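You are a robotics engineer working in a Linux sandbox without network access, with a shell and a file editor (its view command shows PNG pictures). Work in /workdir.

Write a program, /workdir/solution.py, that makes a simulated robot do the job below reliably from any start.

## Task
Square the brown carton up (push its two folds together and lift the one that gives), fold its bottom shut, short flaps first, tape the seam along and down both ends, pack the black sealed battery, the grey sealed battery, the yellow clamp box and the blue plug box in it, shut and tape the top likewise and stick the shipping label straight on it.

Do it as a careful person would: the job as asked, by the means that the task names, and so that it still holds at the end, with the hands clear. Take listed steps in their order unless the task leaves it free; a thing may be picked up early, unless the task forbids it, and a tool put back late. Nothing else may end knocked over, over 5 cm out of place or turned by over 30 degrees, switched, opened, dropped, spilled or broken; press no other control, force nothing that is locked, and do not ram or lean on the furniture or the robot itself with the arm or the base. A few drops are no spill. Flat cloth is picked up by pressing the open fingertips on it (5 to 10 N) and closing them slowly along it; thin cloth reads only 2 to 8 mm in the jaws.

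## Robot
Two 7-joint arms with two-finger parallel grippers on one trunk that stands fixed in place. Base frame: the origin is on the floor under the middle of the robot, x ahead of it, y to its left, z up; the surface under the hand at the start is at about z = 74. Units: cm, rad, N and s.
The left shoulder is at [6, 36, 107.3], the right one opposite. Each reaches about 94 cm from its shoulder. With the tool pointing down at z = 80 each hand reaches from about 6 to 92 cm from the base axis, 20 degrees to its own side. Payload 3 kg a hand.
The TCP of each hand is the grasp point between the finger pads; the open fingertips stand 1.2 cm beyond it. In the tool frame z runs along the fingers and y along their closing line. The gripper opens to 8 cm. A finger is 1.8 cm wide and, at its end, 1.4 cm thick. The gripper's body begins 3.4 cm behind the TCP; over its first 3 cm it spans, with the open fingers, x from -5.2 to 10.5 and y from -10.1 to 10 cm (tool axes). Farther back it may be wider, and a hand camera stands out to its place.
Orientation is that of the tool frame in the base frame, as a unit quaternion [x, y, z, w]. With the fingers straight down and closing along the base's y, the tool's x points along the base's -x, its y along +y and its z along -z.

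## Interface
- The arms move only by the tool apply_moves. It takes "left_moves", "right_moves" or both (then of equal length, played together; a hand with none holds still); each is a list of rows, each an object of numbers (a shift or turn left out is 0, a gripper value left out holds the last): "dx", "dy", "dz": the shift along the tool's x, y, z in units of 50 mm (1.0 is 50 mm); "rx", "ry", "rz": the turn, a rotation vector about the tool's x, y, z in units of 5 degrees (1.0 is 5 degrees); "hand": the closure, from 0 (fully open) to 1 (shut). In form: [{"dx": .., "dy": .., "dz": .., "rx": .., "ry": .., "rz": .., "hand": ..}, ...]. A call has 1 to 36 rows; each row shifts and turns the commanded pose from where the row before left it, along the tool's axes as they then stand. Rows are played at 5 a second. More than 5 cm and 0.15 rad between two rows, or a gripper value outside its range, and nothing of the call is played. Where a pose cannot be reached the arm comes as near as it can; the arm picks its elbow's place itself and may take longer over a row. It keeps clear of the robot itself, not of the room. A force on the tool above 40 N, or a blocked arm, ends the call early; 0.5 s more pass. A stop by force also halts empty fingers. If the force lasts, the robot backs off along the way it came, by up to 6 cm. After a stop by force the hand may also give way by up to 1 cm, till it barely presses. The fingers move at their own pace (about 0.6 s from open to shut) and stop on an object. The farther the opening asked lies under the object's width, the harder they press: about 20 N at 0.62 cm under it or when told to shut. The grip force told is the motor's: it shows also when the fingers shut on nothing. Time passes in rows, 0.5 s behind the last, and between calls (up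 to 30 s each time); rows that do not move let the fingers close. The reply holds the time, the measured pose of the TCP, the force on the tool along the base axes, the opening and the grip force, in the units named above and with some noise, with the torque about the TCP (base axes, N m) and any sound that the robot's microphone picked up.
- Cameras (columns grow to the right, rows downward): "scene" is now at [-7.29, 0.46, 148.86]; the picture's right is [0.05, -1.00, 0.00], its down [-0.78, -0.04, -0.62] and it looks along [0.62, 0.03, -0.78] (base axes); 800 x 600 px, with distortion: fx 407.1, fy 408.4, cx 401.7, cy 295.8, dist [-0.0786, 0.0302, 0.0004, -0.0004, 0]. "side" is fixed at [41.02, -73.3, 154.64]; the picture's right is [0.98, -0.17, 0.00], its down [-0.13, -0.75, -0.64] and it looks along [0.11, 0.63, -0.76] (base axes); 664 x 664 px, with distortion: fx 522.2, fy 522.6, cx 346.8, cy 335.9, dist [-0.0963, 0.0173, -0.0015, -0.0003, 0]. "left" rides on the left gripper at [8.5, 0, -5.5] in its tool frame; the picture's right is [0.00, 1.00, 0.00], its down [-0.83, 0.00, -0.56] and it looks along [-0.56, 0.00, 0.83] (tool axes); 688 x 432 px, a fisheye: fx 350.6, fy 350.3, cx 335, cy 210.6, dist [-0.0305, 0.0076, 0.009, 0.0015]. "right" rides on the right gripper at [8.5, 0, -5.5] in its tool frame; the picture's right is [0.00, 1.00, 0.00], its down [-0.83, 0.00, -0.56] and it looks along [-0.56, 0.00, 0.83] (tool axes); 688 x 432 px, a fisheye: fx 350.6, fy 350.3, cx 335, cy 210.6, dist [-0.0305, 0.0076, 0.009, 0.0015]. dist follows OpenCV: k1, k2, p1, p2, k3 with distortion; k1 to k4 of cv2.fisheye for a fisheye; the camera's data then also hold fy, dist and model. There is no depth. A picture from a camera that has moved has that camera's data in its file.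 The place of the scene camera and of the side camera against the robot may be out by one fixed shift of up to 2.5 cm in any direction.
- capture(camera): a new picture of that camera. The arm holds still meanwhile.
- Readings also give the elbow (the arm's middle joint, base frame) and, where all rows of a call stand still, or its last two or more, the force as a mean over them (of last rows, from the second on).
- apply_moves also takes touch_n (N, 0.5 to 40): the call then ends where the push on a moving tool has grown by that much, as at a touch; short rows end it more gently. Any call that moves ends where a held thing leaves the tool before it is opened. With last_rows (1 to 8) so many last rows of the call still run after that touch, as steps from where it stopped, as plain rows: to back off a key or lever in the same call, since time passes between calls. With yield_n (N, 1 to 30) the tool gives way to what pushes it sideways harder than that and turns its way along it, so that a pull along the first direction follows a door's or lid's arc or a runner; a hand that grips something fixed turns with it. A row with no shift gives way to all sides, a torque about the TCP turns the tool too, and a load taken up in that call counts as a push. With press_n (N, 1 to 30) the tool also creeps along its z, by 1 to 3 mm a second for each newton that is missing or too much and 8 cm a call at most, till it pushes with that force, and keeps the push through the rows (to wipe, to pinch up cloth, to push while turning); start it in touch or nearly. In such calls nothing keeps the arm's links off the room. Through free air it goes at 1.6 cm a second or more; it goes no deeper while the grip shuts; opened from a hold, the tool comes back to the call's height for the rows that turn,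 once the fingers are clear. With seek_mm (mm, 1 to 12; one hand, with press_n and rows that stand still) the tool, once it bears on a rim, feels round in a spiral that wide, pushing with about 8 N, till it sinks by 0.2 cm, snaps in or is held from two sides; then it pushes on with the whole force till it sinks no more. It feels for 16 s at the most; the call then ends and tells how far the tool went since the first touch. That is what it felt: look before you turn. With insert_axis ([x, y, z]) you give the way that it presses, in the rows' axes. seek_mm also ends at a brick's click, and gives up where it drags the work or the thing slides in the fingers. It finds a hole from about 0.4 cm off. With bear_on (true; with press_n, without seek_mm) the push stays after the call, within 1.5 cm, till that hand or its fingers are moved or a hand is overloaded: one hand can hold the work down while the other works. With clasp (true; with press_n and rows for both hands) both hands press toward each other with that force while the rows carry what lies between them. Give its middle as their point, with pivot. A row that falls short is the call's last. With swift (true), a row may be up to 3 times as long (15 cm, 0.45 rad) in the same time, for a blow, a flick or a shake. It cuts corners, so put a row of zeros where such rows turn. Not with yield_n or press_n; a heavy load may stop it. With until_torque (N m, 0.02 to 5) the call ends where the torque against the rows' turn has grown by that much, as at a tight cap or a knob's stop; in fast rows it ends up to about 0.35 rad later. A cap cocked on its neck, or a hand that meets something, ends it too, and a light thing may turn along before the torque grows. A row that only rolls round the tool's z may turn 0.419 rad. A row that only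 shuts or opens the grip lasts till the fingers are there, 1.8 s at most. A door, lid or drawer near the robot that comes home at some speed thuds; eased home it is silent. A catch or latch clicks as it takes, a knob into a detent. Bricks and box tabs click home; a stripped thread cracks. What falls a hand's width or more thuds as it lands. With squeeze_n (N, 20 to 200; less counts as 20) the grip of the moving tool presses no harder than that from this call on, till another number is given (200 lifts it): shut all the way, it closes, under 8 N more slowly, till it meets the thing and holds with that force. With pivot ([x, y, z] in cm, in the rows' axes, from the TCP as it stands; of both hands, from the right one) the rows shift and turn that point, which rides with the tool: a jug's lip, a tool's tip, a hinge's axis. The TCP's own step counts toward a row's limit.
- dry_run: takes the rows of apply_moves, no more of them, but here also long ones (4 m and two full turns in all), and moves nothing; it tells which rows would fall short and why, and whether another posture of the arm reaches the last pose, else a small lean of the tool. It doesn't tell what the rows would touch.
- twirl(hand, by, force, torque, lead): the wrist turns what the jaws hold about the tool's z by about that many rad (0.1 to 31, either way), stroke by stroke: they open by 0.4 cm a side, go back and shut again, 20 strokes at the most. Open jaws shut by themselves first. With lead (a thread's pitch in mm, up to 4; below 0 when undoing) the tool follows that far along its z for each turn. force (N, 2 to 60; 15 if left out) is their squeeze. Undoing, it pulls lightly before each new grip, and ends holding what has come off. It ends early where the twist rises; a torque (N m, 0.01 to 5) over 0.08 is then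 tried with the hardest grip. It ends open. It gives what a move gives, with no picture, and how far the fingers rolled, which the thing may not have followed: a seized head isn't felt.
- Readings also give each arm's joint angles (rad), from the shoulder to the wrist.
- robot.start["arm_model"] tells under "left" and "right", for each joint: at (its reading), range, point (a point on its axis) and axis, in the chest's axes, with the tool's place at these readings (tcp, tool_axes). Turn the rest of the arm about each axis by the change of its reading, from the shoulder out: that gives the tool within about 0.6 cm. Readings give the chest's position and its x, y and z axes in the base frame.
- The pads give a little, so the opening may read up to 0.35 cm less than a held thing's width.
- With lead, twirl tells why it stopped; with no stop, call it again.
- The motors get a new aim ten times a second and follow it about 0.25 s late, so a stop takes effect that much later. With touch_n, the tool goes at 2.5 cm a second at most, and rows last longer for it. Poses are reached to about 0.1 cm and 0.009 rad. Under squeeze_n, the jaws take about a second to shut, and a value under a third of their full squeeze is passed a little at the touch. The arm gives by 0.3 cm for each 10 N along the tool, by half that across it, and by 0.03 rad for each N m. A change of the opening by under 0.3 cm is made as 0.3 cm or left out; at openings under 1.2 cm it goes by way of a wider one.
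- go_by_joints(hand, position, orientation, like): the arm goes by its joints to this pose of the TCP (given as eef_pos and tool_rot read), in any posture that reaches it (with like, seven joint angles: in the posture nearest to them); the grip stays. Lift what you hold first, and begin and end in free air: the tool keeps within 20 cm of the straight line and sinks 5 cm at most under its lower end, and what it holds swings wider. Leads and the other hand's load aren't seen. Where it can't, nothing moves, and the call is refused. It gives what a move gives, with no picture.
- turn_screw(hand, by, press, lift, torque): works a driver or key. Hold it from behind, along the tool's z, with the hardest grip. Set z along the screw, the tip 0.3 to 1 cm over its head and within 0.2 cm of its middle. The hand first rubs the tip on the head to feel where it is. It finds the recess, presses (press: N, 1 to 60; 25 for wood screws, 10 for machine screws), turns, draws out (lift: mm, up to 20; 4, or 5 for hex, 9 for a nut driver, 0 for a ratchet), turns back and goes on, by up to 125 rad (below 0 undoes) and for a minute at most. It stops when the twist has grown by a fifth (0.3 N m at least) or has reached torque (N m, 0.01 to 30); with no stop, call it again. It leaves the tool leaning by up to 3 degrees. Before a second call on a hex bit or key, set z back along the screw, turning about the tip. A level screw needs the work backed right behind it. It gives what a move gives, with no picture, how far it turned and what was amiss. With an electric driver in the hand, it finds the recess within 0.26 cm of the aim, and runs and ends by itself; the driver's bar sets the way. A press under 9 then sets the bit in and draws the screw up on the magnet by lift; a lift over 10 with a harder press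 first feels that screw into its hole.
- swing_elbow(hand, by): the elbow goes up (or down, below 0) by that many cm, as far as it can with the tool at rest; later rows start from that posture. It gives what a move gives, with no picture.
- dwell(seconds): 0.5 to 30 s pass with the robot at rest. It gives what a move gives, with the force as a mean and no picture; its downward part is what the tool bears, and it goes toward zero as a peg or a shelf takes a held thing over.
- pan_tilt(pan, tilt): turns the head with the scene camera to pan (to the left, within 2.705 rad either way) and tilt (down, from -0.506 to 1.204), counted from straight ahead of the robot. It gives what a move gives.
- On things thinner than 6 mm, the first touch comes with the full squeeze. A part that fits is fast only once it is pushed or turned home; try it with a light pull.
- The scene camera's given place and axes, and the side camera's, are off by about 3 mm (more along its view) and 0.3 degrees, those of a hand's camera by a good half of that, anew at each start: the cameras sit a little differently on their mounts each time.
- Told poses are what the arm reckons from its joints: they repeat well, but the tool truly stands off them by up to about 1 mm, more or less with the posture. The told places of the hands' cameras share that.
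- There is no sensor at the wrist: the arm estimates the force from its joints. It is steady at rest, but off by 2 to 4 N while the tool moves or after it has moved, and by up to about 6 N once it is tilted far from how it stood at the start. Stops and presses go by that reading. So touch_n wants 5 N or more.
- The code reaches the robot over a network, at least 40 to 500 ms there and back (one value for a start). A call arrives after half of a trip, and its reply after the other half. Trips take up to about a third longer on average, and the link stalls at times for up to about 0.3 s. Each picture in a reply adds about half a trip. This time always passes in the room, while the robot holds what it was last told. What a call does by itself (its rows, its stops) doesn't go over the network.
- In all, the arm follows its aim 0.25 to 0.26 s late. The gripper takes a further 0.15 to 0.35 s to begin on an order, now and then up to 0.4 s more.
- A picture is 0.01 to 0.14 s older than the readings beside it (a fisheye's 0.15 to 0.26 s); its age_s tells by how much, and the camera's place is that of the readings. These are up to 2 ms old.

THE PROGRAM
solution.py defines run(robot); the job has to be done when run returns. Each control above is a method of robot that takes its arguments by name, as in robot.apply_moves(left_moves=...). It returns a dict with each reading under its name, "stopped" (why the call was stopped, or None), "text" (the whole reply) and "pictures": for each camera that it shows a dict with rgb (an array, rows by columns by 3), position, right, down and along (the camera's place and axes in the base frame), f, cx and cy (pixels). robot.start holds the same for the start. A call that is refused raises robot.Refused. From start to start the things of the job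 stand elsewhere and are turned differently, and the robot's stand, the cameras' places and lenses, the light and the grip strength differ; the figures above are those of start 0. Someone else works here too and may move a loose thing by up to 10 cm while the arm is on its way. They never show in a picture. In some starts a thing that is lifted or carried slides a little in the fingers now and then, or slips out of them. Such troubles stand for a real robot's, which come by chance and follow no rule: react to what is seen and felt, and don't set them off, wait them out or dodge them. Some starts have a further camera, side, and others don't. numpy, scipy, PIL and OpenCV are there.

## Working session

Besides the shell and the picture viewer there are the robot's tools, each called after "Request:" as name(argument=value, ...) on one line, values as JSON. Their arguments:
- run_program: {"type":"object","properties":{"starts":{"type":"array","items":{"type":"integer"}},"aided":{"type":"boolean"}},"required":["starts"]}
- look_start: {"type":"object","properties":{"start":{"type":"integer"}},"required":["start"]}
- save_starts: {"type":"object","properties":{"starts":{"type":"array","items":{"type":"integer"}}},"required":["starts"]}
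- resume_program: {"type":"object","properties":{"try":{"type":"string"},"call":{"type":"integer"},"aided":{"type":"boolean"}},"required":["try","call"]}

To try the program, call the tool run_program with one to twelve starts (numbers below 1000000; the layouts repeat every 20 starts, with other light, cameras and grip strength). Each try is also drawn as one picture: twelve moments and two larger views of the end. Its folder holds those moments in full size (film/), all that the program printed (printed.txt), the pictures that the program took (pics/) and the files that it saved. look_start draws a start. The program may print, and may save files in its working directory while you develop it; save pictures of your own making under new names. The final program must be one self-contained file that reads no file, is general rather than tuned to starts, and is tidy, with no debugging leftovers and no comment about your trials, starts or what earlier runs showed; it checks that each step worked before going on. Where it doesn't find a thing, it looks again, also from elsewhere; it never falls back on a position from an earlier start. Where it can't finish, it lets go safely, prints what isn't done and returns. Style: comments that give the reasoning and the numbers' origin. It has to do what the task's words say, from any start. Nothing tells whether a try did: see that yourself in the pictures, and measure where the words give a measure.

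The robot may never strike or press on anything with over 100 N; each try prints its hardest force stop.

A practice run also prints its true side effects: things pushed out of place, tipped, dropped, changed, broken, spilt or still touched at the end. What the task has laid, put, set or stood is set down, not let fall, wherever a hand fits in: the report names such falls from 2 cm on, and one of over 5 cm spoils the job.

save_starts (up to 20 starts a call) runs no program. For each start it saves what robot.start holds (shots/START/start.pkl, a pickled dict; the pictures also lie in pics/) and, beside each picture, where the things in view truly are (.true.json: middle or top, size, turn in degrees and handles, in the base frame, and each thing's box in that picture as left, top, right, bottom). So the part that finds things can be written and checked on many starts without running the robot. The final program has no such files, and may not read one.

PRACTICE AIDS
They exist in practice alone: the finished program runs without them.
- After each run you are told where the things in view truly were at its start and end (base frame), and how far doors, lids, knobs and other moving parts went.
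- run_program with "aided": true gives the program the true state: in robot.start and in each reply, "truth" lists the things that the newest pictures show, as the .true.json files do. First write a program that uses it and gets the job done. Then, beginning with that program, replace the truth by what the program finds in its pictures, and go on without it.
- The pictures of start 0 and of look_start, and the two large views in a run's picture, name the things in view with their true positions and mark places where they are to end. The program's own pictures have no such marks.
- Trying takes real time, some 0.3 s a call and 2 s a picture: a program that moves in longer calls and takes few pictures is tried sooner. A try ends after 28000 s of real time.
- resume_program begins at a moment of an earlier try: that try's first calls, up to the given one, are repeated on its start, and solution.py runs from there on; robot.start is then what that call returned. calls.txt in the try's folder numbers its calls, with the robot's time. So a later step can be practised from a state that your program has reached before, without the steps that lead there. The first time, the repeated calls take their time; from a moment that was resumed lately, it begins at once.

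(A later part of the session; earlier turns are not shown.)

Request:
run_program(starts=[36,37,39,34,32,24], aided=true)

```text
start 36: the program ran to its end; ended at 827 s after 430 calls; force stops 5, the hardest at 40 N; side effects: none; picture: runs/088_start36/film.png
truly, at the start (base frame, cm): brown carton middle [51.6, 8.9, 74.2], turned -57.0 degrees; black sealed battery middle [45.4, 43.0, 76.9], turned -89.0 degrees; brown carton inside top [47.8, 6.5, 82.8], turned -57.0 degrees; grey sealed battery middle [73.4, 20.7, 76.9], turned 62.0 degrees; yellow clamp box middle [75.2, 6.4, 76.0], turned -44.0 degrees; blue plug box middle [69.4, 36.3, 76.2], turned -73.0 degrees; shipping label middle [71.3, -21.8, 81.5], turned -90.0 degrees; brown carton back bottom flap middle [52.9, -10.5, 75.2], turned to 0.0 degrees (shut 90.0, open 0.0); brown carton back wall middle [60.8, -5.4, 75.2], turned to 178.0 degrees (shut 90.0, open 0.0); label feeder middle [73.9, -21.8, 77.7], turned -90.0 degrees; brown carton back top flap middle [68.7, -0.3, 75.2], turned to 0.0 degrees (shut 90.0, open 0.0); red tape gun middle [49.5, -35.6, 76.9], turned 35.0 degrees; brown carton left top flap middle [57.2, 16.7, 74.9], turned to 0.0 degrees (shut 90.0, open 0.0); brown carton left wall middle [49.7, 11.9, 74.9], turned to 2.0 degrees (shut 90.0, open 0.0); brown carton front top flap middle [59.5, 14.0, 74.2], turned to 0.0 degrees (shut 90.0, open 0.0); brown carton front bottom flap middle [43.7, 3.8, 74.2], turned to 0.0 degrees (shut 90.0, open 0.0)
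truly, at the end (base frame, cm): brown carton middle [50.2, 19.1, 87.6], turned 171.0 degrees; black sealed battery middle [69.9, 46.9, 76.9], turned -90.0 degrees; brown carton inside top [48.8, 10.5, 92.1], turned 171.0 degrees; grey sealed battery middle [76.1, 29.0, 76.9], turned -180.0 degrees; yellow clamp box middle [58.9, 50.8, 76.0], turned 0.0 degrees; blue plug box middle [70.9, 34.7, 76.2], turned -90.0 degrees; shipping label middle [76.4, -22.3, 81.5], turned -73.0 degrees; brown carton front bottom flap middle [49.7, 15.7, 95.3], turned to 52.7 degrees (shut 90.0, open 0.0); brown carton right bottom flap middle [41.1, 11.8, 92.5], turned to 87.6 degrees (shut 90.0, open 0.0); red tape gun middle [50.5, -35.3, 76.9], turned 35.0 degrees; brown carton right wall middle [36.8, 12.5, 87.6], turned to 90.0 degrees (shut 90.0, open 0.0); brown carton front top flap middle [50.2, 19.0, 78.3], turned to 1.7 degrees (shut 90.0, open 0.0); brown carton left bottom flap middle [56.6, 9.2, 92.5], turned to 87.6 degrees (shut 90.0, open 0.0); brown carton back bottom flap middle [48.0, 5.4, 95.3], turned to 52.8 degrees (shut 90.0, open 0.0); brown carton right top flap middle [36.8, 12.6, 78.7], turned to -0.0 degrees (shut 90.0, open 0.0); brown carton left wall middle [60.8, 8.5, 87.6], turned to 90.0 degrees (shut 90.0, open 0.0)
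truly, parts that move: brown carton back bottom flap turns from 90 (shut) to 0 (open) degrees: 0 at the start, -63.2 to 90.3 on the way, 52.8 at the end; brown carton back wall turns from 90 (shut) to 0 (open) degrees: 178 at the start, 45 to 178 on the way, 90 at the end; brown carton back top flap turns from 90 (shut) to 0 (open) degrees: 0 at the start, -0.1 to 2.8 on the way, 0.4 at the end; brown carton left top flap turns from 90 (shut) to 0 (open) degrees: 0 at the start, 0 to 1.5 on the way, 1.2 at the end; brown carton left wall turns from 90 (shut) to 0 (open) degrees: 2 at the start, 2 to 135 on the way, 90 at the end; brown carton front top flap turns from 90 (shut) to 0 (open) degrees: 0 at the start, 0 to 3.5 on the way, 1.7 at the end; brown carton front bottom flap turns from 90 (shut) to 0 (open) degrees: 0 at the start, -0.2 to 90.3 on the way, 52.7 at the end; brown carton left bottom flap turns from 90 (shut) to 0 (open) degrees: 0 at the start, 0 to 115.6 on the way, 87.6 at the end
Stopped: the tape does not take hold. Not done: taping the bottom, turning the carton over, packing it, folding the top, taping the top, sticking the label on.

start 37: the program ran to its end; ended at 673 s after 375 calls; force stops 0; side effects: none; picture: runs/088_start37/film.png
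truly, at the start (base frame, cm): brown carton middle [58.0, 8.5, 74.2], turned -90.0 degrees; black sealed battery middle [62.9, 36.3, 76.9], turned -64.0 degrees; brown carton inside top [53.5, 8.5, 82.8], turned -90.0 degrees; grey sealed battery middle [57.7, 46.6, 76.9], turned 5.0 degrees; yellow clamp box middle [77.5, 18.4, 76.0], turned 23.0 degrees; blue plug box middle [76.4, 39.7, 76.2], turned -89.0 degrees; shipping label middle [75.5, -30.0, 81.5], turned -90.0 degrees; brown carton back bottom flap middle [48.6, -8.5, 75.2], turned to 0.0 degrees (shut 90.0, open 0.0); brown carton right bottom flap middle [49.0, -12.0, 74.5], turned to -0.0 degrees (shut 90.0, open 0.0); brown carton left bottom flap middle [49.0, 12.0, 74.9], turned to 0.0 degrees (shut 90.0, open 0.0); brown carton front bottom flap middle [48.6, 8.5, 74.2], turned to 0.0 degrees (shut 90.0, open 0.0); brown carton back wall middle [58.0, -8.5, 75.2], turned to 178.0 degrees (shut 90.0, open 0.0); brown carton left wall middle [58.0, 12.0, 74.9], turned to 2.0 degrees (shut 90.0, open 0.0); brown carton right wall middle [58.0, -12.0, 74.5], turned to 2.0 degrees (shut 90.0, open 0.0); brown carton back top flap middle [67.4, -8.5, 75.2], turned to 0.0 degrees (shut 90.0, open 0.0); brown carton left top flap middle [67.0, 12.0, 74.9], turned to 0.0 degrees (shut 90.0, open 0.0)
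truly, at the end (base frame, cm): brown carton middle [50.2, 17.5, 87.6], turned 175.0 degrees; black sealed battery middle [69.1, 46.9, 76.9], turned -90.0 degrees; brown carton inside top [49.5, 8.8, 92.1], turned 175.0 degrees; grey sealed battery middle [72.1, 30.9, 76.9], turned -90.0 degrees; yellow clamp box middle [57.3, 49.0, 76.0], turned 0.0 degrees; blue plug box middle [76.4, 39.7, 76.2], turned -89.0 degrees; shipping label middle [75.5, -30.0, 81.5], turned -90.0 degrees; brown carton front bottom flap middle [49.9, 13.2, 92.7], turned to 90.3 degrees (shut 90.0, open 0.0); red tape gun middle [41.7, -29.1, 76.7], turned 16.0 degrees; brown carton right bottom flap middle [41.6, 9.5, 92.3], turned to 90.0 degrees (shut 90.0, open 0.0); brown carton right wall middle [37.3, 9.9, 87.6], turned to 89.8 degrees (shut 90.0, open 0.0); brown carton front top flap middle [50.3, 17.5, 78.3], turned to -0.7 degrees (shut 90.0, open 0.0); brown carton left bottom flap middle [57.3, 8.1, 92.3], turned to 90.0 degrees (shut 90.0, open 0.0); brown carton back bottom flap middle [49.1, 4.5, 92.7], turned to 90.1 degrees (shut 90.0, open 0.0)
truly, parts that move: brown carton back bottom flap turns from 90 (shut) to 0 (open) degrees: 0 at the start, -63.2 to 90.3 on the way, 90.1 at the end; brown carton right bottom flap turns from 90 (shut) to 0 (open) degrees: -0 at the start, -0 to 114.5 on the way, 90 at the end; brown carton left bottom flap turns from 90 (shut) to 0 (open) degrees: 0 at the start, 0 to 115.4 on the way, 90 at the end; brown carton front bottom flap turns from 90 (shut) to 0 (open) degrees: 0 at the start, -0.4 to 90.3 on the way, 90.3 at the end; brown carton back wall turns from 90 (shut) to 0 (open) degrees: 178 at the start, 45 to 178 on the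 way, 90.2 at the end; brown carton left wall turns from 90 (shut) to 0 (open) degrees: 2 at the start, 2 to 135 on the way, 89.8 at the end; brown carton right wall turns from 90 (shut) to 0 (open) degrees: 2 at the start, 2 to 135 on the way, 89.8 at the end; brown carton back top flap turns from 90 (shut) to 0 (open) degrees: 0 at the start, -0.5 to 2.4 on the way, 2.1 at the end
Stopped: a pose is out of reach. Not done: taping the bottom, turning the carton over, packing it, folding the top, taping the top, sticking the label on.

start 39: the program ran to its end; ended at 770 s after 366 calls; force stops 0; side effects: none; picture: runs/088_start39/film.png
truly, at the start (base frame, cm): brown carton middle [38.3, 12.3, 74.2], turned -77.0 degrees; black sealed battery middle [52.1, 34.6, 76.9], turned 65.0 degrees; brown carton inside top [33.9, 11.2, 82.8], turned -77.0 degrees; grey sealed battery middle [34.8, 32.5, 76.9], turned 175.0 degrees; yellow clamp box middle [68.0, 11.7, 76.0], turned -94.0 degrees; blue plug box middle [67.2, 30.7, 76.2], turned 131.0 degrees; shipping label middle [67.2, -30.6, 81.5], turned -94.0 degrees; brown carton back top flap middle [51.4, -2.1, 75.2], turned to 0.0 degrees (shut 90.0, open 0.0); brown carton right top flap middle [51.8, -5.6, 74.5], turned to -0.0 degrees (shut 90.0, open 0.0); brown carton back wall middle [42.2, -4.3, 75.2], turned to 178.0 degrees (shut 90.0, open 0.0); brown carton right wall middle [43.0, -7.7, 74.5], turned to 2.0 degrees (shut 90.0, open 0.0); brown carton front top flap middle [47.4, 14.4, 74.2], turned to 0.0 degrees (shut 90.0, open 0.0); brown carton back bottom flap middle [33.1, -6.4, 75.2], turned to 0.0 degrees (shut 90.0, open 0.0); brown carton left top flap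 middle [46.2, 17.8, 74.9], turned to 0.0 degrees (shut 90.0, open 0.0); brown carton right bottom flap middle [34.3, -9.8, 74.5], turned to -0.0 degrees (shut 90.0, open 0.0); brown carton left wall middle [37.5, 15.7, 74.9], turned to 2.0 degrees (shut 90.0, open 0.0)
truly, at the end (base frame, cm): brown carton middle [50.2, 19.7, 87.6], turned 170.0 degrees; black sealed battery middle [71.0, 41.8, 76.9], turned 90.0 degrees; brown carton inside top [48.7, 11.1, 92.1], turned 170.0 degrees; grey sealed battery middle [76.0, 33.4, 76.9], turned 90.0 degrees; yellow clamp box middle [53.3, 50.1, 76.0], turned 0.0 degrees; blue plug box middle [62.3, 50.0, 76.2], turned -180.0 degrees; shipping label middle [67.2, -30.6, 81.5], turned -94.0 degrees; brown carton front bottom flap middle [49.6, 16.3, 95.3], turned to 52.7 degrees (shut 90.0, open 0.0); brown carton right bottom flap middle [41.0, 12.5, 92.5], turned to 87.6 degrees (shut 90.0, open 0.0); red tape gun middle [45.6, -34.0, 76.9], turned 30.0 degrees; brown carton right wall middle [36.7, 13.3, 87.6], turned to 90.0 degrees (shut 90.0, open 0.0); brown carton back bottom flap middle [47.8, 6.0, 95.3], turned to 52.7 degrees (shut 90.0, open 0.0); brown carton left bottom flap middle [56.4, 9.7, 92.5], turned to 87.6 degrees (shut 90.0, open 0.0); brown carton front top flap middle [50.2, 19.6, 78.3], turned to 1.6 degrees (shut 90.0, open 0.0); brown carton right top flap middle [36.7, 13.3, 78.7], turned to 0.0 degrees (shut 90.0, open 0.0); brown carton left wall middle [60.7, 9.0, 87.6], turned to 90.0 degrees (shut 90.0, open 0.0)
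truly, parts that move: brown carton back top flap turns from 90 (shut) to 0 (open) degrees: 0 at the start, -0.2 to 2.5 on the way, 0.7 at the end; brown carton right top flap turns from 90 (shut) to 0 (open) degrees: -0 at the start, -0 to -0 on the way, 0 at the end; brown carton back wall turns from 90 (shut) to 0 (open) degrees: 178 at the start, 45 to 178 on the way, 90 at the end; brown carton right wall turns from 90 (shut) to 0 (open) degrees: 2 at the start, 2 to 135 on the way, 90 at the end; brown carton front top flap turns from 90 (shut) to 0 (open) degrees: 0 at the start, -0.2 to 2.9 on the way, 1.6 at the end; brown carton back bottom flap turns from 90 (shut) to 0 (open) degrees: 0 at the start, -63.3 to 90.3 on the way, 52.7 at the end; brown carton left top flap turns from 90 (shut) to 0 (open) degrees: 0 at the start, 0 to 0.3 on the way, 0.2 at the end; brown carton right bottom flap turns from 90 (shut) to 0 (open) degrees: -0 at the start, -0 to 113.9 on the way, 87.6 at the end
Stopped: the tape does not take hold. Not done: taping the bottom, turning the carton over, packing it, folding the top, taping the top, sticking the label on.

start 34: the program ran to its end; ended at 849 s after 400 calls; force stops 0; side effects: none; picture: runs/088_start34/film.png
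truly, at the start (base frame, cm): brown carton middle [42.2, 1.2, 74.2], turned 13.0 degrees; black sealed battery middle [33.6, 20.4, 76.9], turned 173.0 degrees; brown carton inside top [43.2, -3.1, 82.8], turned 13.0 degrees; grey sealed battery middle [47.4, 30.7, 76.9], turned 138.0 degrees; yellow clamp box middle [47.8, 43.0, 76.0], turned 80.0 degrees; blue plug box middle [69.7, 34.4, 76.2], turned -115.0 degrees; shipping label middle [62.6, -27.6, 81.5], turned -91.0 degrees; label feeder middle [65.2, -27.7, 77.7], turned -91.0 degrees; brown carton back bottom flap middle [60.8, -4.1, 75.2], turned to 0.0 degrees (shut 90.0, open 0.0); brown carton back top flap middle [56.6, 14.2, 75.2], turned to 0.0 degrees (shut 90.0, open 0.0); brown carton right top flap middle [60.1, 14.6, 74.5], turned to -0.0 degrees (shut 90.0, open 0.0); brown carton front bottom flap middle [44.3, -7.9, 74.2], turned to 0.0 degrees (shut 90.0, open 0.0); brown carton left bottom flap middle [40.8, -8.3, 74.9], turned to 0.0 degrees (shut 90.0, open 0.0); brown carton back wall middle [58.7, 5.0, 75.2], turned to 178.0 degrees (shut 90.0, open 0.0); red tape gun middle [42.0, -37.3, 76.9], turned 43.0 degrees; carton leaflet middle [84.9, 2.3, 87.3], turned -93.0 degrees
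truly, at the end (base frame, cm): brown carton middle [50.1, 18.9, 87.6], turned 171.0 degrees; black sealed battery middle [51.2, 51.0, 76.9], turned 180.0 degrees; brown carton inside top [48.7, 10.3, 92.1], turned 171.0 degrees; grey sealed battery middle [62.0, 50.1, 76.9], turned 180.0 degrees; yellow clamp box middle [71.1, 44.9, 76.0], turned 90.0 degrees; blue plug box middle [71.0, 34.9, 76.2], turned -90.0 degrees; shipping label middle [62.6, -27.6, 81.5], turned -91.0 degrees; brown carton front bottom flap middle [49.5, 15.5, 95.3], turned to 52.7 degrees (shut 90.0, open 0.0); red tape gun middle [42.9, -36.7, 76.9], turned 43.0 degrees; brown carton right bottom flap middle [40.9, 11.6, 92.5], turned to 87.5 degrees (shut 90.0, open 0.0); brown carton right wall middle [36.7, 12.3, 87.6], turned to 90.0 degrees (shut 90.0, open 0.0); brown carton front top flap middle [50.1, 18.7, 78.3], turned to 1.6 degrees (shut 90.0, open 0.0); brown carton left bottom flap middle [56.4, 9.0, 92.5], turned to 87.5 degrees (shut 90.0, open 0.0); brown carton back bottom flap middle [47.8, 5.1, 95.3], turned to 52.7 degrees (shut 90.0, open 0.0); label feeder middle [65.2, -27.7, 77.7], turned -91.0 degrees; brown carton right top flap middle [36.7, 12.3, 78.7], turned to -0.0 degrees (shut 90.0, open 0.0)
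truly, parts that move: brown carton back bottom flap turns from 90 (shut) to 0 (open) degrees: 0 at the start, -63.3 to 90.3 on the way, 52.7 at the end; brown carton back top flap turns from 90 (shut) to 0 (open) degrees: 0 at the start, -0.3 to 3.4 on the way, 0.5 at the end; brown carton right top flap turns from 90 (shut) to 0 (open) degrees: -0 at the start, -0 to -0 on the way, -0 at the end; brown carton front bottom flap turns from 90 (shut) to 0 (open) degrees: 0 at the start, -0.4 to 90.3 on the way, 52.7 at the end; brown carton left bottom flap turns from 90 (shut) to 0 (open) degrees: 0 at the start, 0 to 114.3 on the way, 87.5 at the end; brown carton back wall turns from 90 (shut) to 0 (open) degrees: 178 at the start, 45.1 to 178 on the way, 90 at the end; brown carton front top flap turns from 90 (shut) to 0 (open) degrees: 0 at the start, 0 to 3.2 on the way, 1.6 at the end; brown carton left wall turns from 90 (shut) to 0 (open) degrees: 2 at the start, 2 to 134.9 on the way, 90 at the end
Stopped: the tape does not take hold. Not done: taping the bottom, turning the carton over, packing it, folding the top, taping the top, sticking the label on.

start 32: the program ran to its end; ended at 721 s after 394 calls; force stops 0; side effects: none; picture: runs/088_start32/film.png
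truly, at the start (base frame, cm): brown carton middle [35.6, -3.0, 74.2], turned -73.0 degrees; black sealed battery middle [39.5, 16.8, 76.9], turned -160.0 degrees; brown carton inside top [31.3, -4.3, 82.8], turned -73.0 degrees; grey sealed battery middle [39.0, 27.5, 76.9], turned -99.0 degrees; yellow clamp box middle [52.6, 24.3, 76.0], turned 46.0 degrees; blue plug box middle [58.2, 36.1, 76.2], turned -6.0 degrees; shipping label middle [62.7, -37.7, 81.5], turned -93.0 degrees; brown carton back top flap middle [49.5, -16.6, 75.2], turned to 0.0 degrees (shut 90.0, open 0.0); brown carton right top flap middle [50.1, -20.0, 74.5], turned to -0.0 degrees (shut 90.0, open 0.0); brown carton back wall middle [40.5, -19.3, 75.2], turned to 178.0 degrees (shut 90.0, open 0.0); brown carton right wall middle [41.5, -22.7, 74.5], turned to 2.0 degrees (shut 90.0, open 0.0); carton leaflet middle [78.8, -4.7, 87.3], turned -85.0 degrees; label feeder middle [65.3, -37.8, 77.7], turned -93.0 degrees; brown carton front top flap middle [44.6, -0.3, 74.2], turned to 0.0 degrees (shut 90.0, open 0.0); brown carton back bottom flap middle [31.5, -22.0, 75.2], turned to 0.0 degrees (shut 90.0, open 0.0); brown carton right bottom flap middle [32.9, -25.2, 74.5], turned to -0.0 degrees (shut 90.0, open 0.0)
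truly, at the end (base frame, cm): brown carton middle [48.0, 16.9, 87.6], turned 175.0 degrees; black sealed battery middle [73.0, 25.1, 76.9], turned 90.0 degrees; brown carton inside top [47.2, 8.3, 92.1], turned 175.0 degrees; grey sealed battery middle [64.9, 42.2, 76.9], turned -90.0 degrees; yellow clamp box middle [55.0, 46.1, 76.0], turned 180.0 degrees; blue plug box middle [67.0, 32.0, 76.2], turned -90.0 degrees; shipping label middle [62.7, -37.7, 81.5], turned -93.0 degrees; red tape gun middle [40.2, -44.1, 76.9], turned 35.0 degrees; brown carton front bottom flap middle [47.6, 12.6, 92.7], turned to 90.3 degrees (shut 90.0, open 0.0); brown carton right bottom flap middle [39.3, 9.0, 92.3], turned to 90.0 degrees (shut 90.0, open 0.0); brown carton right wall middle [35.0, 9.4, 87.6], turned to 89.7 degrees (shut 90.0, open 0.0); label feeder middle [65.3, -37.8, 77.7], turned -93.0 degrees; brown carton front top flap middle [48.0, 17.0, 78.3], turned to -0.7 degrees (shut 90.0, open 0.0); brown carton left bottom flap middle [55.0, 7.6, 92.3], turned to 90.0 degrees (shut 90.0, open 0.0); brown carton back bottom flap middle [46.7, 3.9, 92.7], turned to 90.3 degrees (shut 90.0, open 0.0); brown carton left wall middle [59.3, 7.1, 87.6], turned to 89.7 degrees (shut 90.0, open 0.0)
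truly, parts that move: brown carton back top flap turns from 90 (shut) to 0 (open) degrees: 0 at the start, -0.5 to 3.8 on the way, 3.6 at the end; brown carton right top flap turns from 90 (shut) to 0 (open) degrees: -0 at the start, -0 to -0 on the way, 0 at the end; brown carton back wall turns from 90 (shut) to 0 (open) degrees: 178 at the start, 45.3 to 178 on the way, 90.3 at the end; brown carton right wall turns from 90 (shut) to 0 (open) degrees: 2 at the start, 2 to 134.7 on the way, 89.7 at the end; brown carton front top flap turns from 90 (shut) to 0 (open) degrees: 0 at the start, -2.5 to 3.4 on the way, -0.7 at the end; brown carton back bottom flap turns from 90 (shut) to 0 (open) degrees: 0 at the start, -63.2 to 90.3 on the way, 90.3 at the end; brown carton right bottom flap turns from 90 (shut) to 0 (open) degrees: -0 at the start, -0.1 to 116 on the way, 90 at the end; brown carton left wall turns from 90 (shut) to 0 (open) degrees: 2 at the start, 2 to 134.7 on the way, 89.7 at the end
Stopped: the tape does not take hold. Not done: taping the bottom, turning the carton over, packing it, folding the top, taping the top, sticking the label on.

start 24: the program ran to its end; ended at 661 s after 378 calls; force stops 0; side effects: none; picture: runs/088_start24/film.png
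truly, at the start (base frame, cm): brown carton middle [53.6, 3.1, 74.2], turned -123.0 degrees; black sealed battery middle [34.7, 24.1, 76.9], turned 66.0 degrees; brown carton inside top [49.9, 5.5, 82.8], turned -123.0 degrees; grey sealed battery middle [55.6, 27.8, 76.9], turned 121.0 degrees; yellow clamp box middle [40.6, 38.6, 76.0], turned 85.0 degrees; blue plug box middle [68.1, 30.8, 76.2], turned 101.0 degrees; shipping label middle [65.6, -29.2, 81.5], turned -90.0 degrees; label feeder middle [68.2, -29.2, 77.7], turned -90.0 degrees; brown carton back top flap middle [52.4, -16.3, 75.2], turned to 0.0 degrees (shut 90.0, open 0.0); carton leaflet middle [87.9, -14.0, 87.3], turned -96.0 degrees; brown carton front top flap middle [61.5, -2.0, 74.2], turned to 0.0 degrees (shut 90.0, open 0.0); brown carton left top flap middle [63.1, 1.2, 74.9], turned to 0.0 degrees (shut 90.0, open 0.0); brown carton back wall middle [44.5, -11.2, 75.2], turned to 178.0 degrees (shut 90.0, open 0.0); brown carton left wall middle [55.5, 6.0, 74.9], turned to 2.0 degrees (shut 90.0, open 0.0); red tape gun middle [44.0, -41.4, 76.9], turned 34.0 degrees; brown carton left bottom flap middle [48.0, 10.9, 74.9], turned to 0.0 degrees (shut 90.0, open 0.0)
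truly, at the end (base frame, cm): brown carton middle [50.3, 18.2, 87.6], turned 173.0 degrees; black sealed battery middle [51.1, 49.1, 76.9], turned 180.0 degrees; brown carton inside top [49.2, 9.6, 92.1], turned 173.0 degrees; grey sealed battery middle [62.2, 48.1, 76.9], turned 180.0 degrees; yellow clamp box middle [71.1, 41.0, 76.0], turned 90.0 degrees; blue plug box middle [72.1, 31.9, 76.2], turned 90.0 degrees; shipping label middle [65.6, -29.2, 81.5], turned -90.0 degrees; brown carton front bottom flap middle [49.9, 14.8, 95.3], turned to 52.7 degrees (shut 90.0, open 0.0); red tape gun middle [45.2, -40.6, 76.9], turned 34.0 degrees; brown carton right bottom flap middle [41.4, 10.7, 92.5], turned to 87.5 degrees (shut 90.0, open 0.0); brown carton right wall middle [37.1, 11.2, 87.6], turned to 89.9 degrees (shut 90.0, open 0.0); brown carton front top flap middle [50.3, 18.1, 78.3], turned to 1.4 degrees (shut 90.0, open 0.0); brown carton left bottom flap middle [57.0, 8.6, 92.5], turned to 87.5 degrees (shut 90.0, open 0.0); brown carton back bottom flap middle [48.5, 4.4, 95.3], turned to 52.7 degrees (shut 90.0, open 0.0); label feeder middle [68.2, -29.2, 77.7], turned -90.0 degrees; brown carton right top flap middle [37.1, 11.2, 78.7], turned to -0.1 degrees (shut 90.0, open 0.0)
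truly, parts that move: brown carton back top flap turns from 90 (shut) to 0 (open) degrees: 0 at the start, -0.1 to 2.9 on the way, 2.3 at the end; brown carton front top flap turns from 90 (shut) to 0 (open) degrees: 0 at the start, -0.3 to 2.5 on the way, 1.4 at the end; brown carton left top flap turns from 90 (shut) to 0 (open) degrees: 0 at the start, 0 to 0 on the way, -0 at the end; brown carton back wall turns from 90 (shut) to 0 (open) degrees: 178 at the start, 45 to 178 on the way, 90.1 at the end; brown carton left wall turns from 90 (shut) to 0 (open) degrees: 2 at the start, 2 to 135 on the way, 89.9 at the end; brown carton left bottom flap turns from 90 (shut) to 0 (open) degrees: 0 at the start, 0 to 114.2 on the way, 87.5 at the end; brown carton front bottom flap turns from 90 (shut) to 0 (open) degrees: 0 at the start, -0.4 to 90.3 on the way, 52.7 at the end; brown carton right bottom flap turns from 90 (shut) to 0 (open) degrees: -0 at the start, -0 to 115.1 on the way, 87.5 at the end
Stopped: the tape does not take hold. Not done: taping the bottom, turning the carton over, packing it, folding the top, taping the top, sticking the label on.
```

```bash
cd /workdir && awk '/=== STEP 4/{p=1} p' runs/088_start39/log.txt | sed -E 's/ [fkrl][bt]=-?[0-9]+//g; s/ J\[[^ ]*//; s/ +$//' | cut -c1-170 | head -70
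```

```text
=== STEP 4 taping the bottom
 389.4 park:121 L[42.0,42.0,110.1] F[-1,-2,0] g8.0 R[42.0,-42.0,110.0] F[1,-0,-1] g8.0 B[51.9,7.3,92.1]/180
 391.9 park:123 L[42.0,42.0,110.1] F[-0,-1,-0] g8.0 R[42.0,-42.0,110.0] F[1,-0,-1] g8.0
 394.2 see_gun:780 R[40.4,-38.7,96.6] F[0,-0,-0] g8.0 B[51.9,7.3,92.1]/180 G[45.3,-33.5,76.9]/30/t0
 394.2 see_gun:782 PIC ['right']
 397.3 take_gun:800 R[42.0,-37.9,81.0] F[-0,1,-1] g5.5 B[51.9,7.3,92.1]/180 G[45.3,-33.5,76.9]/30/t0
 400.0 take_gun:801 R[42.0,-37.9,76.9] F[1,0,-1] g5.5
 401.4 take_gun:802 L[42.0,42.0,110.1] F[-1,-2,-0] g8.0 R[41.9,-37.9,76.9] F[1,0,-1] g2.8 B[51.9,7.3,92.1]/180 Gh[-2.3,0.2,-0.0]/31/t0
 403.8 take_gun:803 R[44.3,-36.5,77.0] F[0,-2,-2] g2.8 B[51.9,7.3,92.1]/180 Gh[-0.1,0.1,0.0]/31/t0
 405.0 take_gun:804 L[42.0,42.0,110.1] F[-1,-2,0] g8.0 R[44.3,-36.5,76.9] F[0,-1,-2] g2.2/40N B[51.9,7.3,92.1]/180 Gh[-0.1,-0.1,0.0]/31/t0
       > take_gun ((45.2, -33.9, 29.9 deg), '[45.9, -33.6, 76.9] 31.0 t0')
 407.9 run_tape:885 L[44.6,7.0,101.2] F[0,-2,0] g8.0 B[51.9,7.3,92.1]/180 Gh[-0.0,-0.2,0.0]/30/t0 w=88
 410.5 run_tape:886 L[44.7,7.1,94.9] F[-1,-2,9] g8.0 B[51.9,7.8,92.1]/180 Gh[-0.1,-0.1,0.0]/30/t0
 412.3 run_tape:887 L[44.8,6.7,94.3] F[-2,0,13] g8.0 B[52.0,7.4,92.1]/-180 Gh[-0.1,-0.1,0.0]/30/t0
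 412.3 handle_ang:831 PIC ['right']
       > handle_angle -1.8
 415.8 run_tape:889 R[43.6,-36.9,87.0] F[1,-1,-4] g2.2/41N B[52.0,7.4,92.1]/-180 Gh[-0.1,-0.1,0.1]/52/t2
 422.6 run_tape:890 R[68.0,7.2,103.0] F[3,0,-6] g2.2/40N B[52.1,7.3,92.1]/-180 Gh[-0.1,-0.1,0.0]/2/t90 w=88
 423.6 feel:865 R[67.7,7.2,103.1] F[4,-1,-6] g2.2/40N B[52.1,7.3,92.1]/-180 Gh[-0.1,-0.1,0.1]/-1/t90 w=88
 424.9 feel:865 R[67.3,7.1,103.1] F[3,-2,-6] g2.2/41N B[52.1,7.4,92.1]/-180 Gh[-0.1,-0.0,-0.0]/-1/t90 w=88
 425.9 feel:865 R[67.0,7.1,103.0] F[3,-1,-5] g2.2/41N B[52.1,7.4,92.1]/-180 Gh[-0.1,-0.1,0.1]/-1/t90 w=88
 426.9 feel:865 R[66.5,7.2,103.0] F[2,-0,-6] g2.2/40N B[52.1,7.4,92.1]/-180 Gh[-0.0,-0.1,0.0]/-1/t90 w=88
 427.9 feel:865 R[66.2,7.2,103.1] F[5,-0,-5] g2.2/41N B[52.1,7.4,92.1]/-180 Gh[-0.1,-0.0,0.1]/-1/t90 w=88
 428.9 feel:865 R[66.0,7.1,103.1] F[7,-0,-5] g2.2/41N B[52.1,7.4,92.1]/-180 Gh[-0.1,-0.1,-0.0]/-1/t90 w=88
       > feel (array([13.14,  0.  , 11.82]), np.True_, array([13.49, -0.05, 11.78]))
 430.0 run_tape:897 R[66.0,7.1,103.1] F[7,-0,-5] g2.2/41N B[52.1,7.4,92.1]/-180 Gh[-0.1,-0.1,0.1]/-1/t90 w=88
 431.2 feel:865 R[65.6,7.1,103.2] F[11,0,-6] g2.2/40N B[52.1,7.3,92.1]/-180 Gh[-0.0,-0.0,0.0]/-1/t90 w=88
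 432.2 feel:865 R[65.4,7.0,103.1] F[11,-1,-5] g2.2/41N B[52.1,7.3,92.1]/-180 Gh[-0.1,-0.0,0.1]/-1/t90 w=88
       > feel (array([12.36,  0.  , 11.82]), np.True_, array([13.23, -0.11, 11.82]))
 433.7 run_tape:899 R[65.4,7.0,104.8] F[10,-1,-8] g2.2/41N B[52.1,7.3,92.1]/-180 Gh[-0.1,-0.0,-0.0]/-1/t90 w=88
 434.9 run_tape:902 R[66.4,7.2,104.8] F[3,-1,-6] g2.2/40N B[52.1,7.3,92.1]/-180 Gh[-0.1,-0.1,-0.0]/0/t90 w=88
 436.5 run_tape:897 R[66.0,7.2,103.0] F[6,-2,-5] g2.2/41N B[52.1,7.3,92.1]/-180 Gh[-0.1,-0.1,0.0]/0/t90 w=88
 437.7 feel:865 R[65.5,7.0,103.1] F[10,-2,-5] g2.2/41N
 438.8 feel:865 R[65.2,7.0,103.0] F[9,-1,-6] g2.2/41N B[52.1,7.3,92.1]/-180 Gh[-0.1,0.0,0.1]/-1/t90 w=88
 439.8 feel:865 R[65.1,7.0,103.1] F[10,-0,-6] g2.2/41N B[52.1,7.3,92.1]/-180 Gh[-0.0,0.0,0.0]/-1/t90 w=88
 440.8 feel:865 R[64.9,7.0,103.0] F[11,-1,-6] g2.2/40N B[52.1,7.3,92.1]/-180 Gh[-0.1,0.0,-0.0]/-1/t90 w=88
       > feel (array([11.8 ,  0.  , 11.82]), np.True_, array([12.82, -0.11, 11.75]))
 442.2 run_tape:899 R[64.8,7.0,104.8] F[11,-1,-6] g2.3/41N
 443.4 run_tape:902 R[66.3,7.2,104.8] F[4,-0,-6] g2.2/40N B[52.1,7.3,92.1]/-180 Gh[-0.2,-0.1,0.0]/0/t90 w=88
 445.3 run_tape:897 R[66.0,7.1,103.0] F[7,-1,-5] g2.2/40N B[52.1,7.4,92.1]/-180 Gh[-0.2,-0.1,0.1]/-1/t90 w=88
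 446.8 feel:865 R[65.2,7.0,103.0] F[10,-1,-6] g2.2/41N B[52.1,7.4,92.1]/-180 Gh[-0.2,0.0,0.1]/-1/t90 w=88
 447.8 feel:865 R[65.0,7.0,103.0] F[11,-1,-6] g2.2/41N B[52.1,7.4,92.1]/-180 Gh[-0.1,0.0,0.0]/-1/t90 w=88
 448.8 feel:865 R[64.8,7.0,103.1] F[14,0,-5] g2.3/41N B[52.0,7.4,92.1]/-180 Gh[-0.2,0.0,0.0]/-1/t90 w=88
 449.9 feel:865 R[64.7,7.0,103.1] F[15,0,-4] g2.3/41N B[52.0,7.4,92.1]/-180 Gh[-0.2,0.1,0.0]/0/t90 w=88
       > feel (array([11.47,  0.  , 11.82]), np.True_, array([12.57, -0.09, 11.78]))
 451.3 run_tape:899 R[64.5,7.0,104.8] F[11,-2,-4] g2.3/41N B[52.0,7.4,92.1]/-180 Gh[-0.2,0.1,0.0]/-2/t90 w=88
 452.7 run_tape:902 R[66.4,7.2,104.8] F[3,-2,-6] g2.2/41N B[52.0,7.4,92.1]/-180 Gh[-0.3,-0.0,-0.0]/-2/t90 w=88
TROUBLE Trouble('the tape does not take hold') ['attempt:104', 'once:975', 'run_tape:904']
 453.7 let_go:96 L[44.8,6.6,94.3] F[-5,-1,17] g8.0 R[66.4,7.2,104.8] F[3,-2,-6] g2.2/41N B[52.0,7.4,92.1]/-180 w=88
 455.1 let_go:97 L[43.0,9.2,98.8] F[-1,-2,0] g8.0 B[50.8,8.4,92.1]/177 w=89
 458.3 park:121 L[42.1,42.1,109.5] F[-2,-0,2] g8.0 B[50.8,8.4,92.1]/177 w=89
 465.8 return_gun:822 R[43.6,-37.0,87.0] F[1,-1,-4] g2.2/41N B[50.8,8.4,92.1]/177 Gh[-0.3,-0.2,0.0]/52/t2
 469.0 return_gun:823 R[43.6,-37.1,77.6] F[0,-1,-4] g2.2/40N B[50.8,8.4,92.1]/177 Gh[-0.4,-0.1,0.0]/30/t2
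 470.4 return_gun:824 R[43.6,-37.0,77.0] F[2,0,-4] g2.2/41N B[50.8,8.4,92.1]/177 Gh[-0.4,-0.2,0.1]/30/t0
 471.9 return_gun:825 L[42.2,42.0,109.5] F[1,-2,-0] g8.0 R[43.7,-37.0,77.0] F[1,-0,0] g3.6 B[50.8,8.4,92.1]/177 G[45.6,-34.0,76.9]/30/t0
 473.9 return_gun:827 R[42.5,-37.6,89.0] F[0,-0,-0] g3.6
 475.3 let_go:96 L[42.2,42.0,109.5] F[0,-3,0] g8.0 R[42.5,-37.6,89.0] F[-0,-0,0] g6.1 B[50.8,8.4,92.1]/177
 476.7 let_go:97 R[42.6,-37.6,95.0] F[0,-1,-3] g6.1 B[50.8,8.4,92.1]/177
 478.9 park:121 R[41.9,-42.1,110.0] F[0,1,-2] g8.0
 481.8 watch:131 L[45.2,24.6,114.4] F[-2,-2,-0] g8.0 R[45.2,-10.5,114.3] F[0,-1,0] g8.0 B[50.8,8.4,92.1]/177 w=89
 481.8 watch:133 PIC ['left']
 481.8 watch:133 PIC ['right']
       > refine [51.1  8.5 -3.3 -0.2 55.1 57.5 89.  89. ] fit 0.72
       > see_box ((51.1, 8.5, -3.3 deg), array([55., 57., 89., 89.]), 'B[50.8,8.4,92.1]/177 w=89')
 485.7 park:121 L[42.0,42.0,110.0] F[1,-2,1] g8.0 R[42.0,-42.1,110.0] F[1,0,-1] g8.0 B[50.8,8.4,92.1]/177
 485.7 look_aroun:138 PIC ['scene']
       > find_gun ((46.0, -34.2, 30.1 deg), 1, '[45.6, -34.0, 76.9] 30.0 t0')
 488.2 park:121 L[42.0,42.0,110.0] F[1,-2,1] g8.0 R[42.0,-42.0,110.1] F[0,0,-1] g8.0
 490.4 see_gun:780 R[40.6,-39.2,96.6] F[-0,0,-1] g8.0 B[50.8,8.4,92.1]/177 G[45.6,-34.0,76.9]/30/t0
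 490.4 see_gun:782 PIC ['right']
```

```bash
cd /workdir && awk '/=== STEP 4/{p=1} p' runs/079_start15/log.txt | sed -E 's/ [fkrl][bt]=-?[0-9]+//g; s/ J\[[^ ]*//; s/ +$//' | cut -c1-170 | sed -n 10,45p; ./ls_ 088 | head -60
```

```text
 357.8 take_gun:794 L[42.0,42.0,110.1] F[1,1,0] g8.0 R[44.0,-49.1,76.9] F[0,2,1] g2.2/36N B[51.9,7.5,92.1]/179 Gh[-0.0,-0.1,-0.0]/32/t0
       > take_gun ((44.8, -46.5, 31.4 deg), '[45.5, -46.2, 76.9] 32.0 t0')
 360.6 run_tape:875 L[44.1,7.5,101.3] F[-1,1,-1] g8.0 B[51.9,7.5,92.1]/179 Gh[0.0,-0.1,-0.0]/32/t0 w=88
 363.2 run_tape:876 L[44.3,7.7,94.8] F[-2,1,6] g8.0 B[51.9,7.7,92.1]/179 Gh[0.0,-0.1,-0.0]/32/t0
 365.0 run_tape:877 L[44.4,7.4,94.3] F[-7,0,11] g7.9 B[52.1,7.4,92.1]/179 Gh[0.0,-0.1,-0.0]/32/t0
 365.0 handle_ang:821 PIC ['right']
       > handle_angle -0.3
 368.4 run_tape:879 R[43.2,-49.6,86.9] F[-2,2,-4] g2.2/36N B[52.1,7.3,92.1]/179 Gh[-0.0,-0.1,-0.0]/53/t2
 375.3 run_tape:880 R[67.8,7.3,103.5] F[2,-4,-4] g2.2/35N B[52.3,7.6,92.1]/-179 Gh[-0.0,-0.1,0.0]/16/t92 w=87
 376.3 feel:855 R[67.5,7.3,103.6] F[2,-5,-4] g2.2/36N B[52.3,7.6,92.1]/-179 Gh[-0.1,-0.1,0.1]/12/t92 w=87
 377.3 feel:855 R[67.2,7.2,103.6] F[3,-5,-5] g2.2/35N B[52.3,7.6,92.1]/-179 Gh[-0.1,-0.1,0.0]/12/t92 w=87
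 378.2 feel:855 R[67.0,7.2,103.5] F[2,-6,-4] g2.2/35N B[52.3,7.6,92.1]/-179 Gh[-0.0,-0.1,0.0]/12/t92 w=87
 379.2 feel:855 R[66.7,7.2,103.6] F[2,-6,-4] g2.2/35N B[52.3,7.6,92.1]/-179 Gh[-0.0,-0.1,0.1]/12/t92 w=87
 380.2 feel:855 R[66.4,7.2,103.6] F[4,-6,-4] g2.2/36N
 381.2 feel:855 R[66.2,7.3,103.6] F[7,-6,-5] g2.2/36N B[52.3,7.6,92.1]/-179 Gh[-0.0,-0.1,0.1]/11/t92 w=87
       > feel (array([13.58,  0.  , 12.32]), np.True_, array([ 1.392e+01, -1.000e-02,  1.235e+01]))
 382.2 run_tape:887 R[66.2,7.3,103.6] F[6,-6,-6] g2.2/36N B[52.3,7.6,92.1]/-179 Gh[0.0,-0.1,0.1]/11/t92 w=87
 383.4 feel:855 R[65.8,7.2,103.6] F[9,-6,-5] g2.2/36N B[52.3,7.6,92.1]/-179 Gh[-0.1,-0.0,0.0]/10/t92 w=87
 384.4 feel:855 R[65.6,7.2,103.6] F[8,-5,-4] g2.2/35N B[52.3,7.6,92.1]/-179 Gh[-0.0,-0.0,0.0]/9/t92 w=87
       > feel (array([12.86,  0.  , 12.32]), np.True_, array([13.62, -0.1 , 12.31]))
 387.1 run_tape:889 R[65.5,7.2,109.5] F[7,-6,-5] g2.2/36N B[52.3,7.6,92.1]/-179 Gh[0.0,-0.0,0.0]/9/t92 rip, rip
 389.3 run_tape:895 R[64.5,7.3,111.9] F[2,-5,-6] g2.2/35N B[52.3,7.6,92.1]/-179 Gh[-0.0,-0.1,0.1]/13/t92
 390.3 feel:855 R[64.5,7.3,111.5] F[2,-5,-5] g2.2/35N B[52.3,7.6,92.1]/-179 Gh[-0.1,-0.1,0.1]/13/t92
 391.2 feel:855 R[64.5,7.3,111.3] F[2,-6,-1] g2.2/36N B[52.3,7.6,92.1]/-179 Gh[-0.1,-0.0,0.1]/12/t92 rip
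 392.2 feel:855 R[64.5,7.3,111.3] F[3,-6,5] g2.2/35N B[52.3,7.6,92.1]/-179 Gh[-0.1,-0.1,0.1]/12/t92
       > feel (array([12.02,  0.  , 19.79]), np.True_, array([12.06, -0.04, 20.04]))
 395.6 run_tape:898 R[56.0,7.5,111.4] F[2,-5,6] g2.2/35N  rip, rip
 398.8 run_tape:901 L[49.9,13.8,97.7] F[-0,2,-1] g8.0 B[52.3,7.7,92.1]/-179 Gh[-0.1,-0.0,0.1]/13/t92 w=87
 400.4 run_tape:903 L[49.8,13.9,94.6] F[-1,1,-1] g8.0
 402.1 run_tape:904 L[49.9,13.3,94.3] F[-6,4,16] g7.9 B[52.3,7.3,92.1]/-179 Gh[-0.0,-0.1,0.1]/10/t92 w=87
 410.1 run_tape:907 R[32.2,8.0,107.7] F[1,-5,2] g2.2/36N B[52.3,7.2,92.1]/-179 Gh[0.0,0.0,0.1]/1/t91 w=87 rip, rip, rip, rip
 414.5 run_tape:907 R[23.7,8.2,101.3] F[1,-4,-4] g2.2/35N B[52.3,7.2,92.1]/-179 Gh[-0.0,-0.0,0.1]/1/t91 w=87 rip
 415.7 feel:855 R[24.1,8.2,101.3] F[1,-5,-3] g2.2/35N B[52.3,7.2,92.1]/-179 Gh[0.0,-0.1,0.1]/1/t91 w=87
 416.9 feel:855 R[24.6,8.2,101.3] F[-2,-5,-5] g2.2/35N B[52.3,7.2,92.1]/-179 Gh[-0.1,-0.1,0.1]/1/t91 w=87
 417.9 feel:855 R[24.8,8.2,101.3] F[-5,-4,-5] g2.2/36N B[52.5,7.2,92.1]/-179 Gh[-0.0,-0.1,0.1]/0/t91 w=87 rip
 418.9 feel:855 R[25.0,8.2,101.2] F[-6,-4,-4] g2.2/36N B[52.5,7.2,92.1]/-179 Gh[-0.1,-0.1,0.1]/0/t91 w=87
## 088_start24 1
TROUBLE Trouble('the tape does not take hold') ['attempt:104', 'once:975', 'run_tape:904']
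TROUBLE Trouble('the tape does not take hold') ['attempt:104', 'once:975', 'run_tape:904']
TROUBLE Trouble('the tape does not take hold') ['attempt:104', 'once:975', 'run_tape:904']
FAILED Trouble('the tape does not take hold') ['go:2072', 'tape:1795', 'attempt:914', 'once:1781', 'run_tape:1710']
TROUBLE Trouble('the tape does not take hold') ['tape:989', 'attempt:108', 'once:975', 'run_tape:904']
## 088_start32 1
TROUBLE Trouble('the tape does not take hold') ['attempt:104', 'once:975', 'run_tape:904']
TROUBLE Trouble('the tape does not take hold') ['attempt:104', 'once:975', 'run_tape:904']
 > taped False
TROUBLE Trouble('the tape does not lie along the whole seam and down both ends') ['attempt:104', 'once:979']
 > taped False
FAILED Trouble('the tape does not take hold') ['go:2072', 'tape:1795', 'attempt:914', 'once:1781', 'run_tape:1710']
TROUBLE Trouble('the tape does not take hold') ['tape:989', 'attempt:108', 'once:975', 'run_tape:904']
## 088_start34 1
TROUBLE Trouble('the tape does not take hold') ['attempt:104', 'once:975', 'run_tape:904']
TROUBLE Trouble('the tape does not take hold') ['attempt:104', 'once:975', 'run_tape:904']
TROUBLE Trouble('the tape does not take hold') ['attempt:104', 'once:975', 'run_tape:904']
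FAILED Trouble('the tape does not take hold') ['go:2072', 'tape:1795', 'attempt:914', 'once:1781', 'run_tape:1710']
TROUBLE Trouble('the tape does not take hold') ['tape:989', 'attempt:108', 'once:975', 'run_tape:904']
## 088_start36 1
 > still_there (False, 'black sealed battery', (39.9, 49.8, -92.0 deg), (9.7, 4.3, 5.2), '[39.7, 49.5, 76.9] -91.0 t0')
TROUBLE Trouble('the tape does not take hold') ['attempt:104', 'once:975', 'run_tape:904']
 454.4 slide_gun:747 R[59.7,-24.2,80.7] F[-4,2,-1] g5.0 G[58.5,-27.3,76.9]/47/t0 !! row 10 (right hand): the force on the tool passed its limit at 40 N 
 471.6 slide_gun:747 R[59.1,-25.2,80.7] F[-2,1,0] g5.0 G[58.4,-28.3,76.9]/53/t0 !! row 12 (right hand): the force on the tool passed its limit at 40 N 
 495.6 slide_gun:747 R[52.1,-32.6,80.7] F[-1,2,-1] g5.0 G[55.0,-33.1,76.9]/136/t0 !! row 34 (right hand): the force on the tool passed its limit at 40 N 
 515.6 slide_gun:747 R[50.8,-32.4,80.7] F[-2,-0,-1] g5.0 G[50.8,-36.3,76.9]/72/t0 !! row 26 (right hand): the force on the tool passed its limit at 40 N 
 532.3 slide_gun:747 R[50.1,-33.6,80.7] F[-2,0,-2] g5.0 G[49.1,-36.9,76.9]/58/t0 !! row 20 (right hand): the force on the tool passed its limit at 40 N 
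TROUBLE Trouble('the tape does not take hold') ['attempt:104', 'once:975', 'run_tape:904']
TROUBLE Trouble('the tape does not take hold') ['attempt:104', 'once:975', 'run_tape:904']
FAILED Trouble('the tape does not take hold') ['go:2072', 'tape:1795', 'attempt:914', 'once:1781', 'run_tape:1710']
TROUBLE Trouble('the tape does not take hold') ['tape:989', 'attempt:108', 'once:975', 'run_tape:904']
## 088_start37 1
TROUBLE Trouble('the tape does not take hold') ['attempt:104', 'once:975', 'run_tape:904']
TROUBLE Trouble('the tape does not take hold') ['attempt:104', 'once:975', 'run_tape:904']
TROUBLE Trouble('the tape does not take hold') ['attempt:104', 'once:975', 'run_tape:904']
FAILED Trouble('a pose is out of reach') ['go:2072', 'tape:1795', 'attempt:914', 'once:1782', 'return_gun:1628', 'go:1998', 'go:243']
TROUBLE Trouble('a pose is out of reach') ['once:976', 'return_gun:822', 'go:1192', 'go:-563']
## 088_start39 1
TROUBLE Trouble('a pose is out of reach') ['clear_way:439', 'pick:304', 'go:1192', 'go:-563']
 > find_item ('yellow clamp box', (68.8, 11.8, 85.6 deg), (8.5, 5.0, 4.0), '[68.0, 11.7, 76.0] -94.0 t0')
 > find_item ('blue plug box', (68.0, 30.9, -49.0 deg), (8.0, 4.5, 4.5), '[67.2, 30.7, 76.2] 131.0 t0')
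 > find_item ('black sealed battery', (71.7, 42.1, -92.9 deg), (9.7, 4.3, 5.2), '[71.0, 41.8, 76.9] 90.0 t0')
 > find_item ('grey sealed battery', (35.1, 32.5, -3.8 deg), (9.7, 2.5, 5.2), '[34.8, 32.5, 76.9] 175.0 t0')
TROUBLE Trouble('the tape does not take hold') ['attempt:104', 'once:975', 'run_tape:904']
TROUBLE Trouble('the tape does not take hold') ['attempt:104', 'once:975', 'run_tape:904']
TROUBLE Trouble('the tape does not take hold') ['attempt:104', 'once:975', 'run_tape:904']
 663.6 return_gun:823 R[43.7,-36.9,81.8] F[1,-0,-1] g0.0 Gh[0.6,-2.3,4.9]/59/t0 !! row 5 (right hand): the held thing left the tool
FAILED Trouble('the tape does not take hold') ['go:2072', 'tape:1795', 'attempt:914', 'once:1781', 'run_tape:1710']
TROUBLE Trouble('the tape does not take hold') ['tape:989', 'attempt:108', 'once:975', 'run_tape:904']
```

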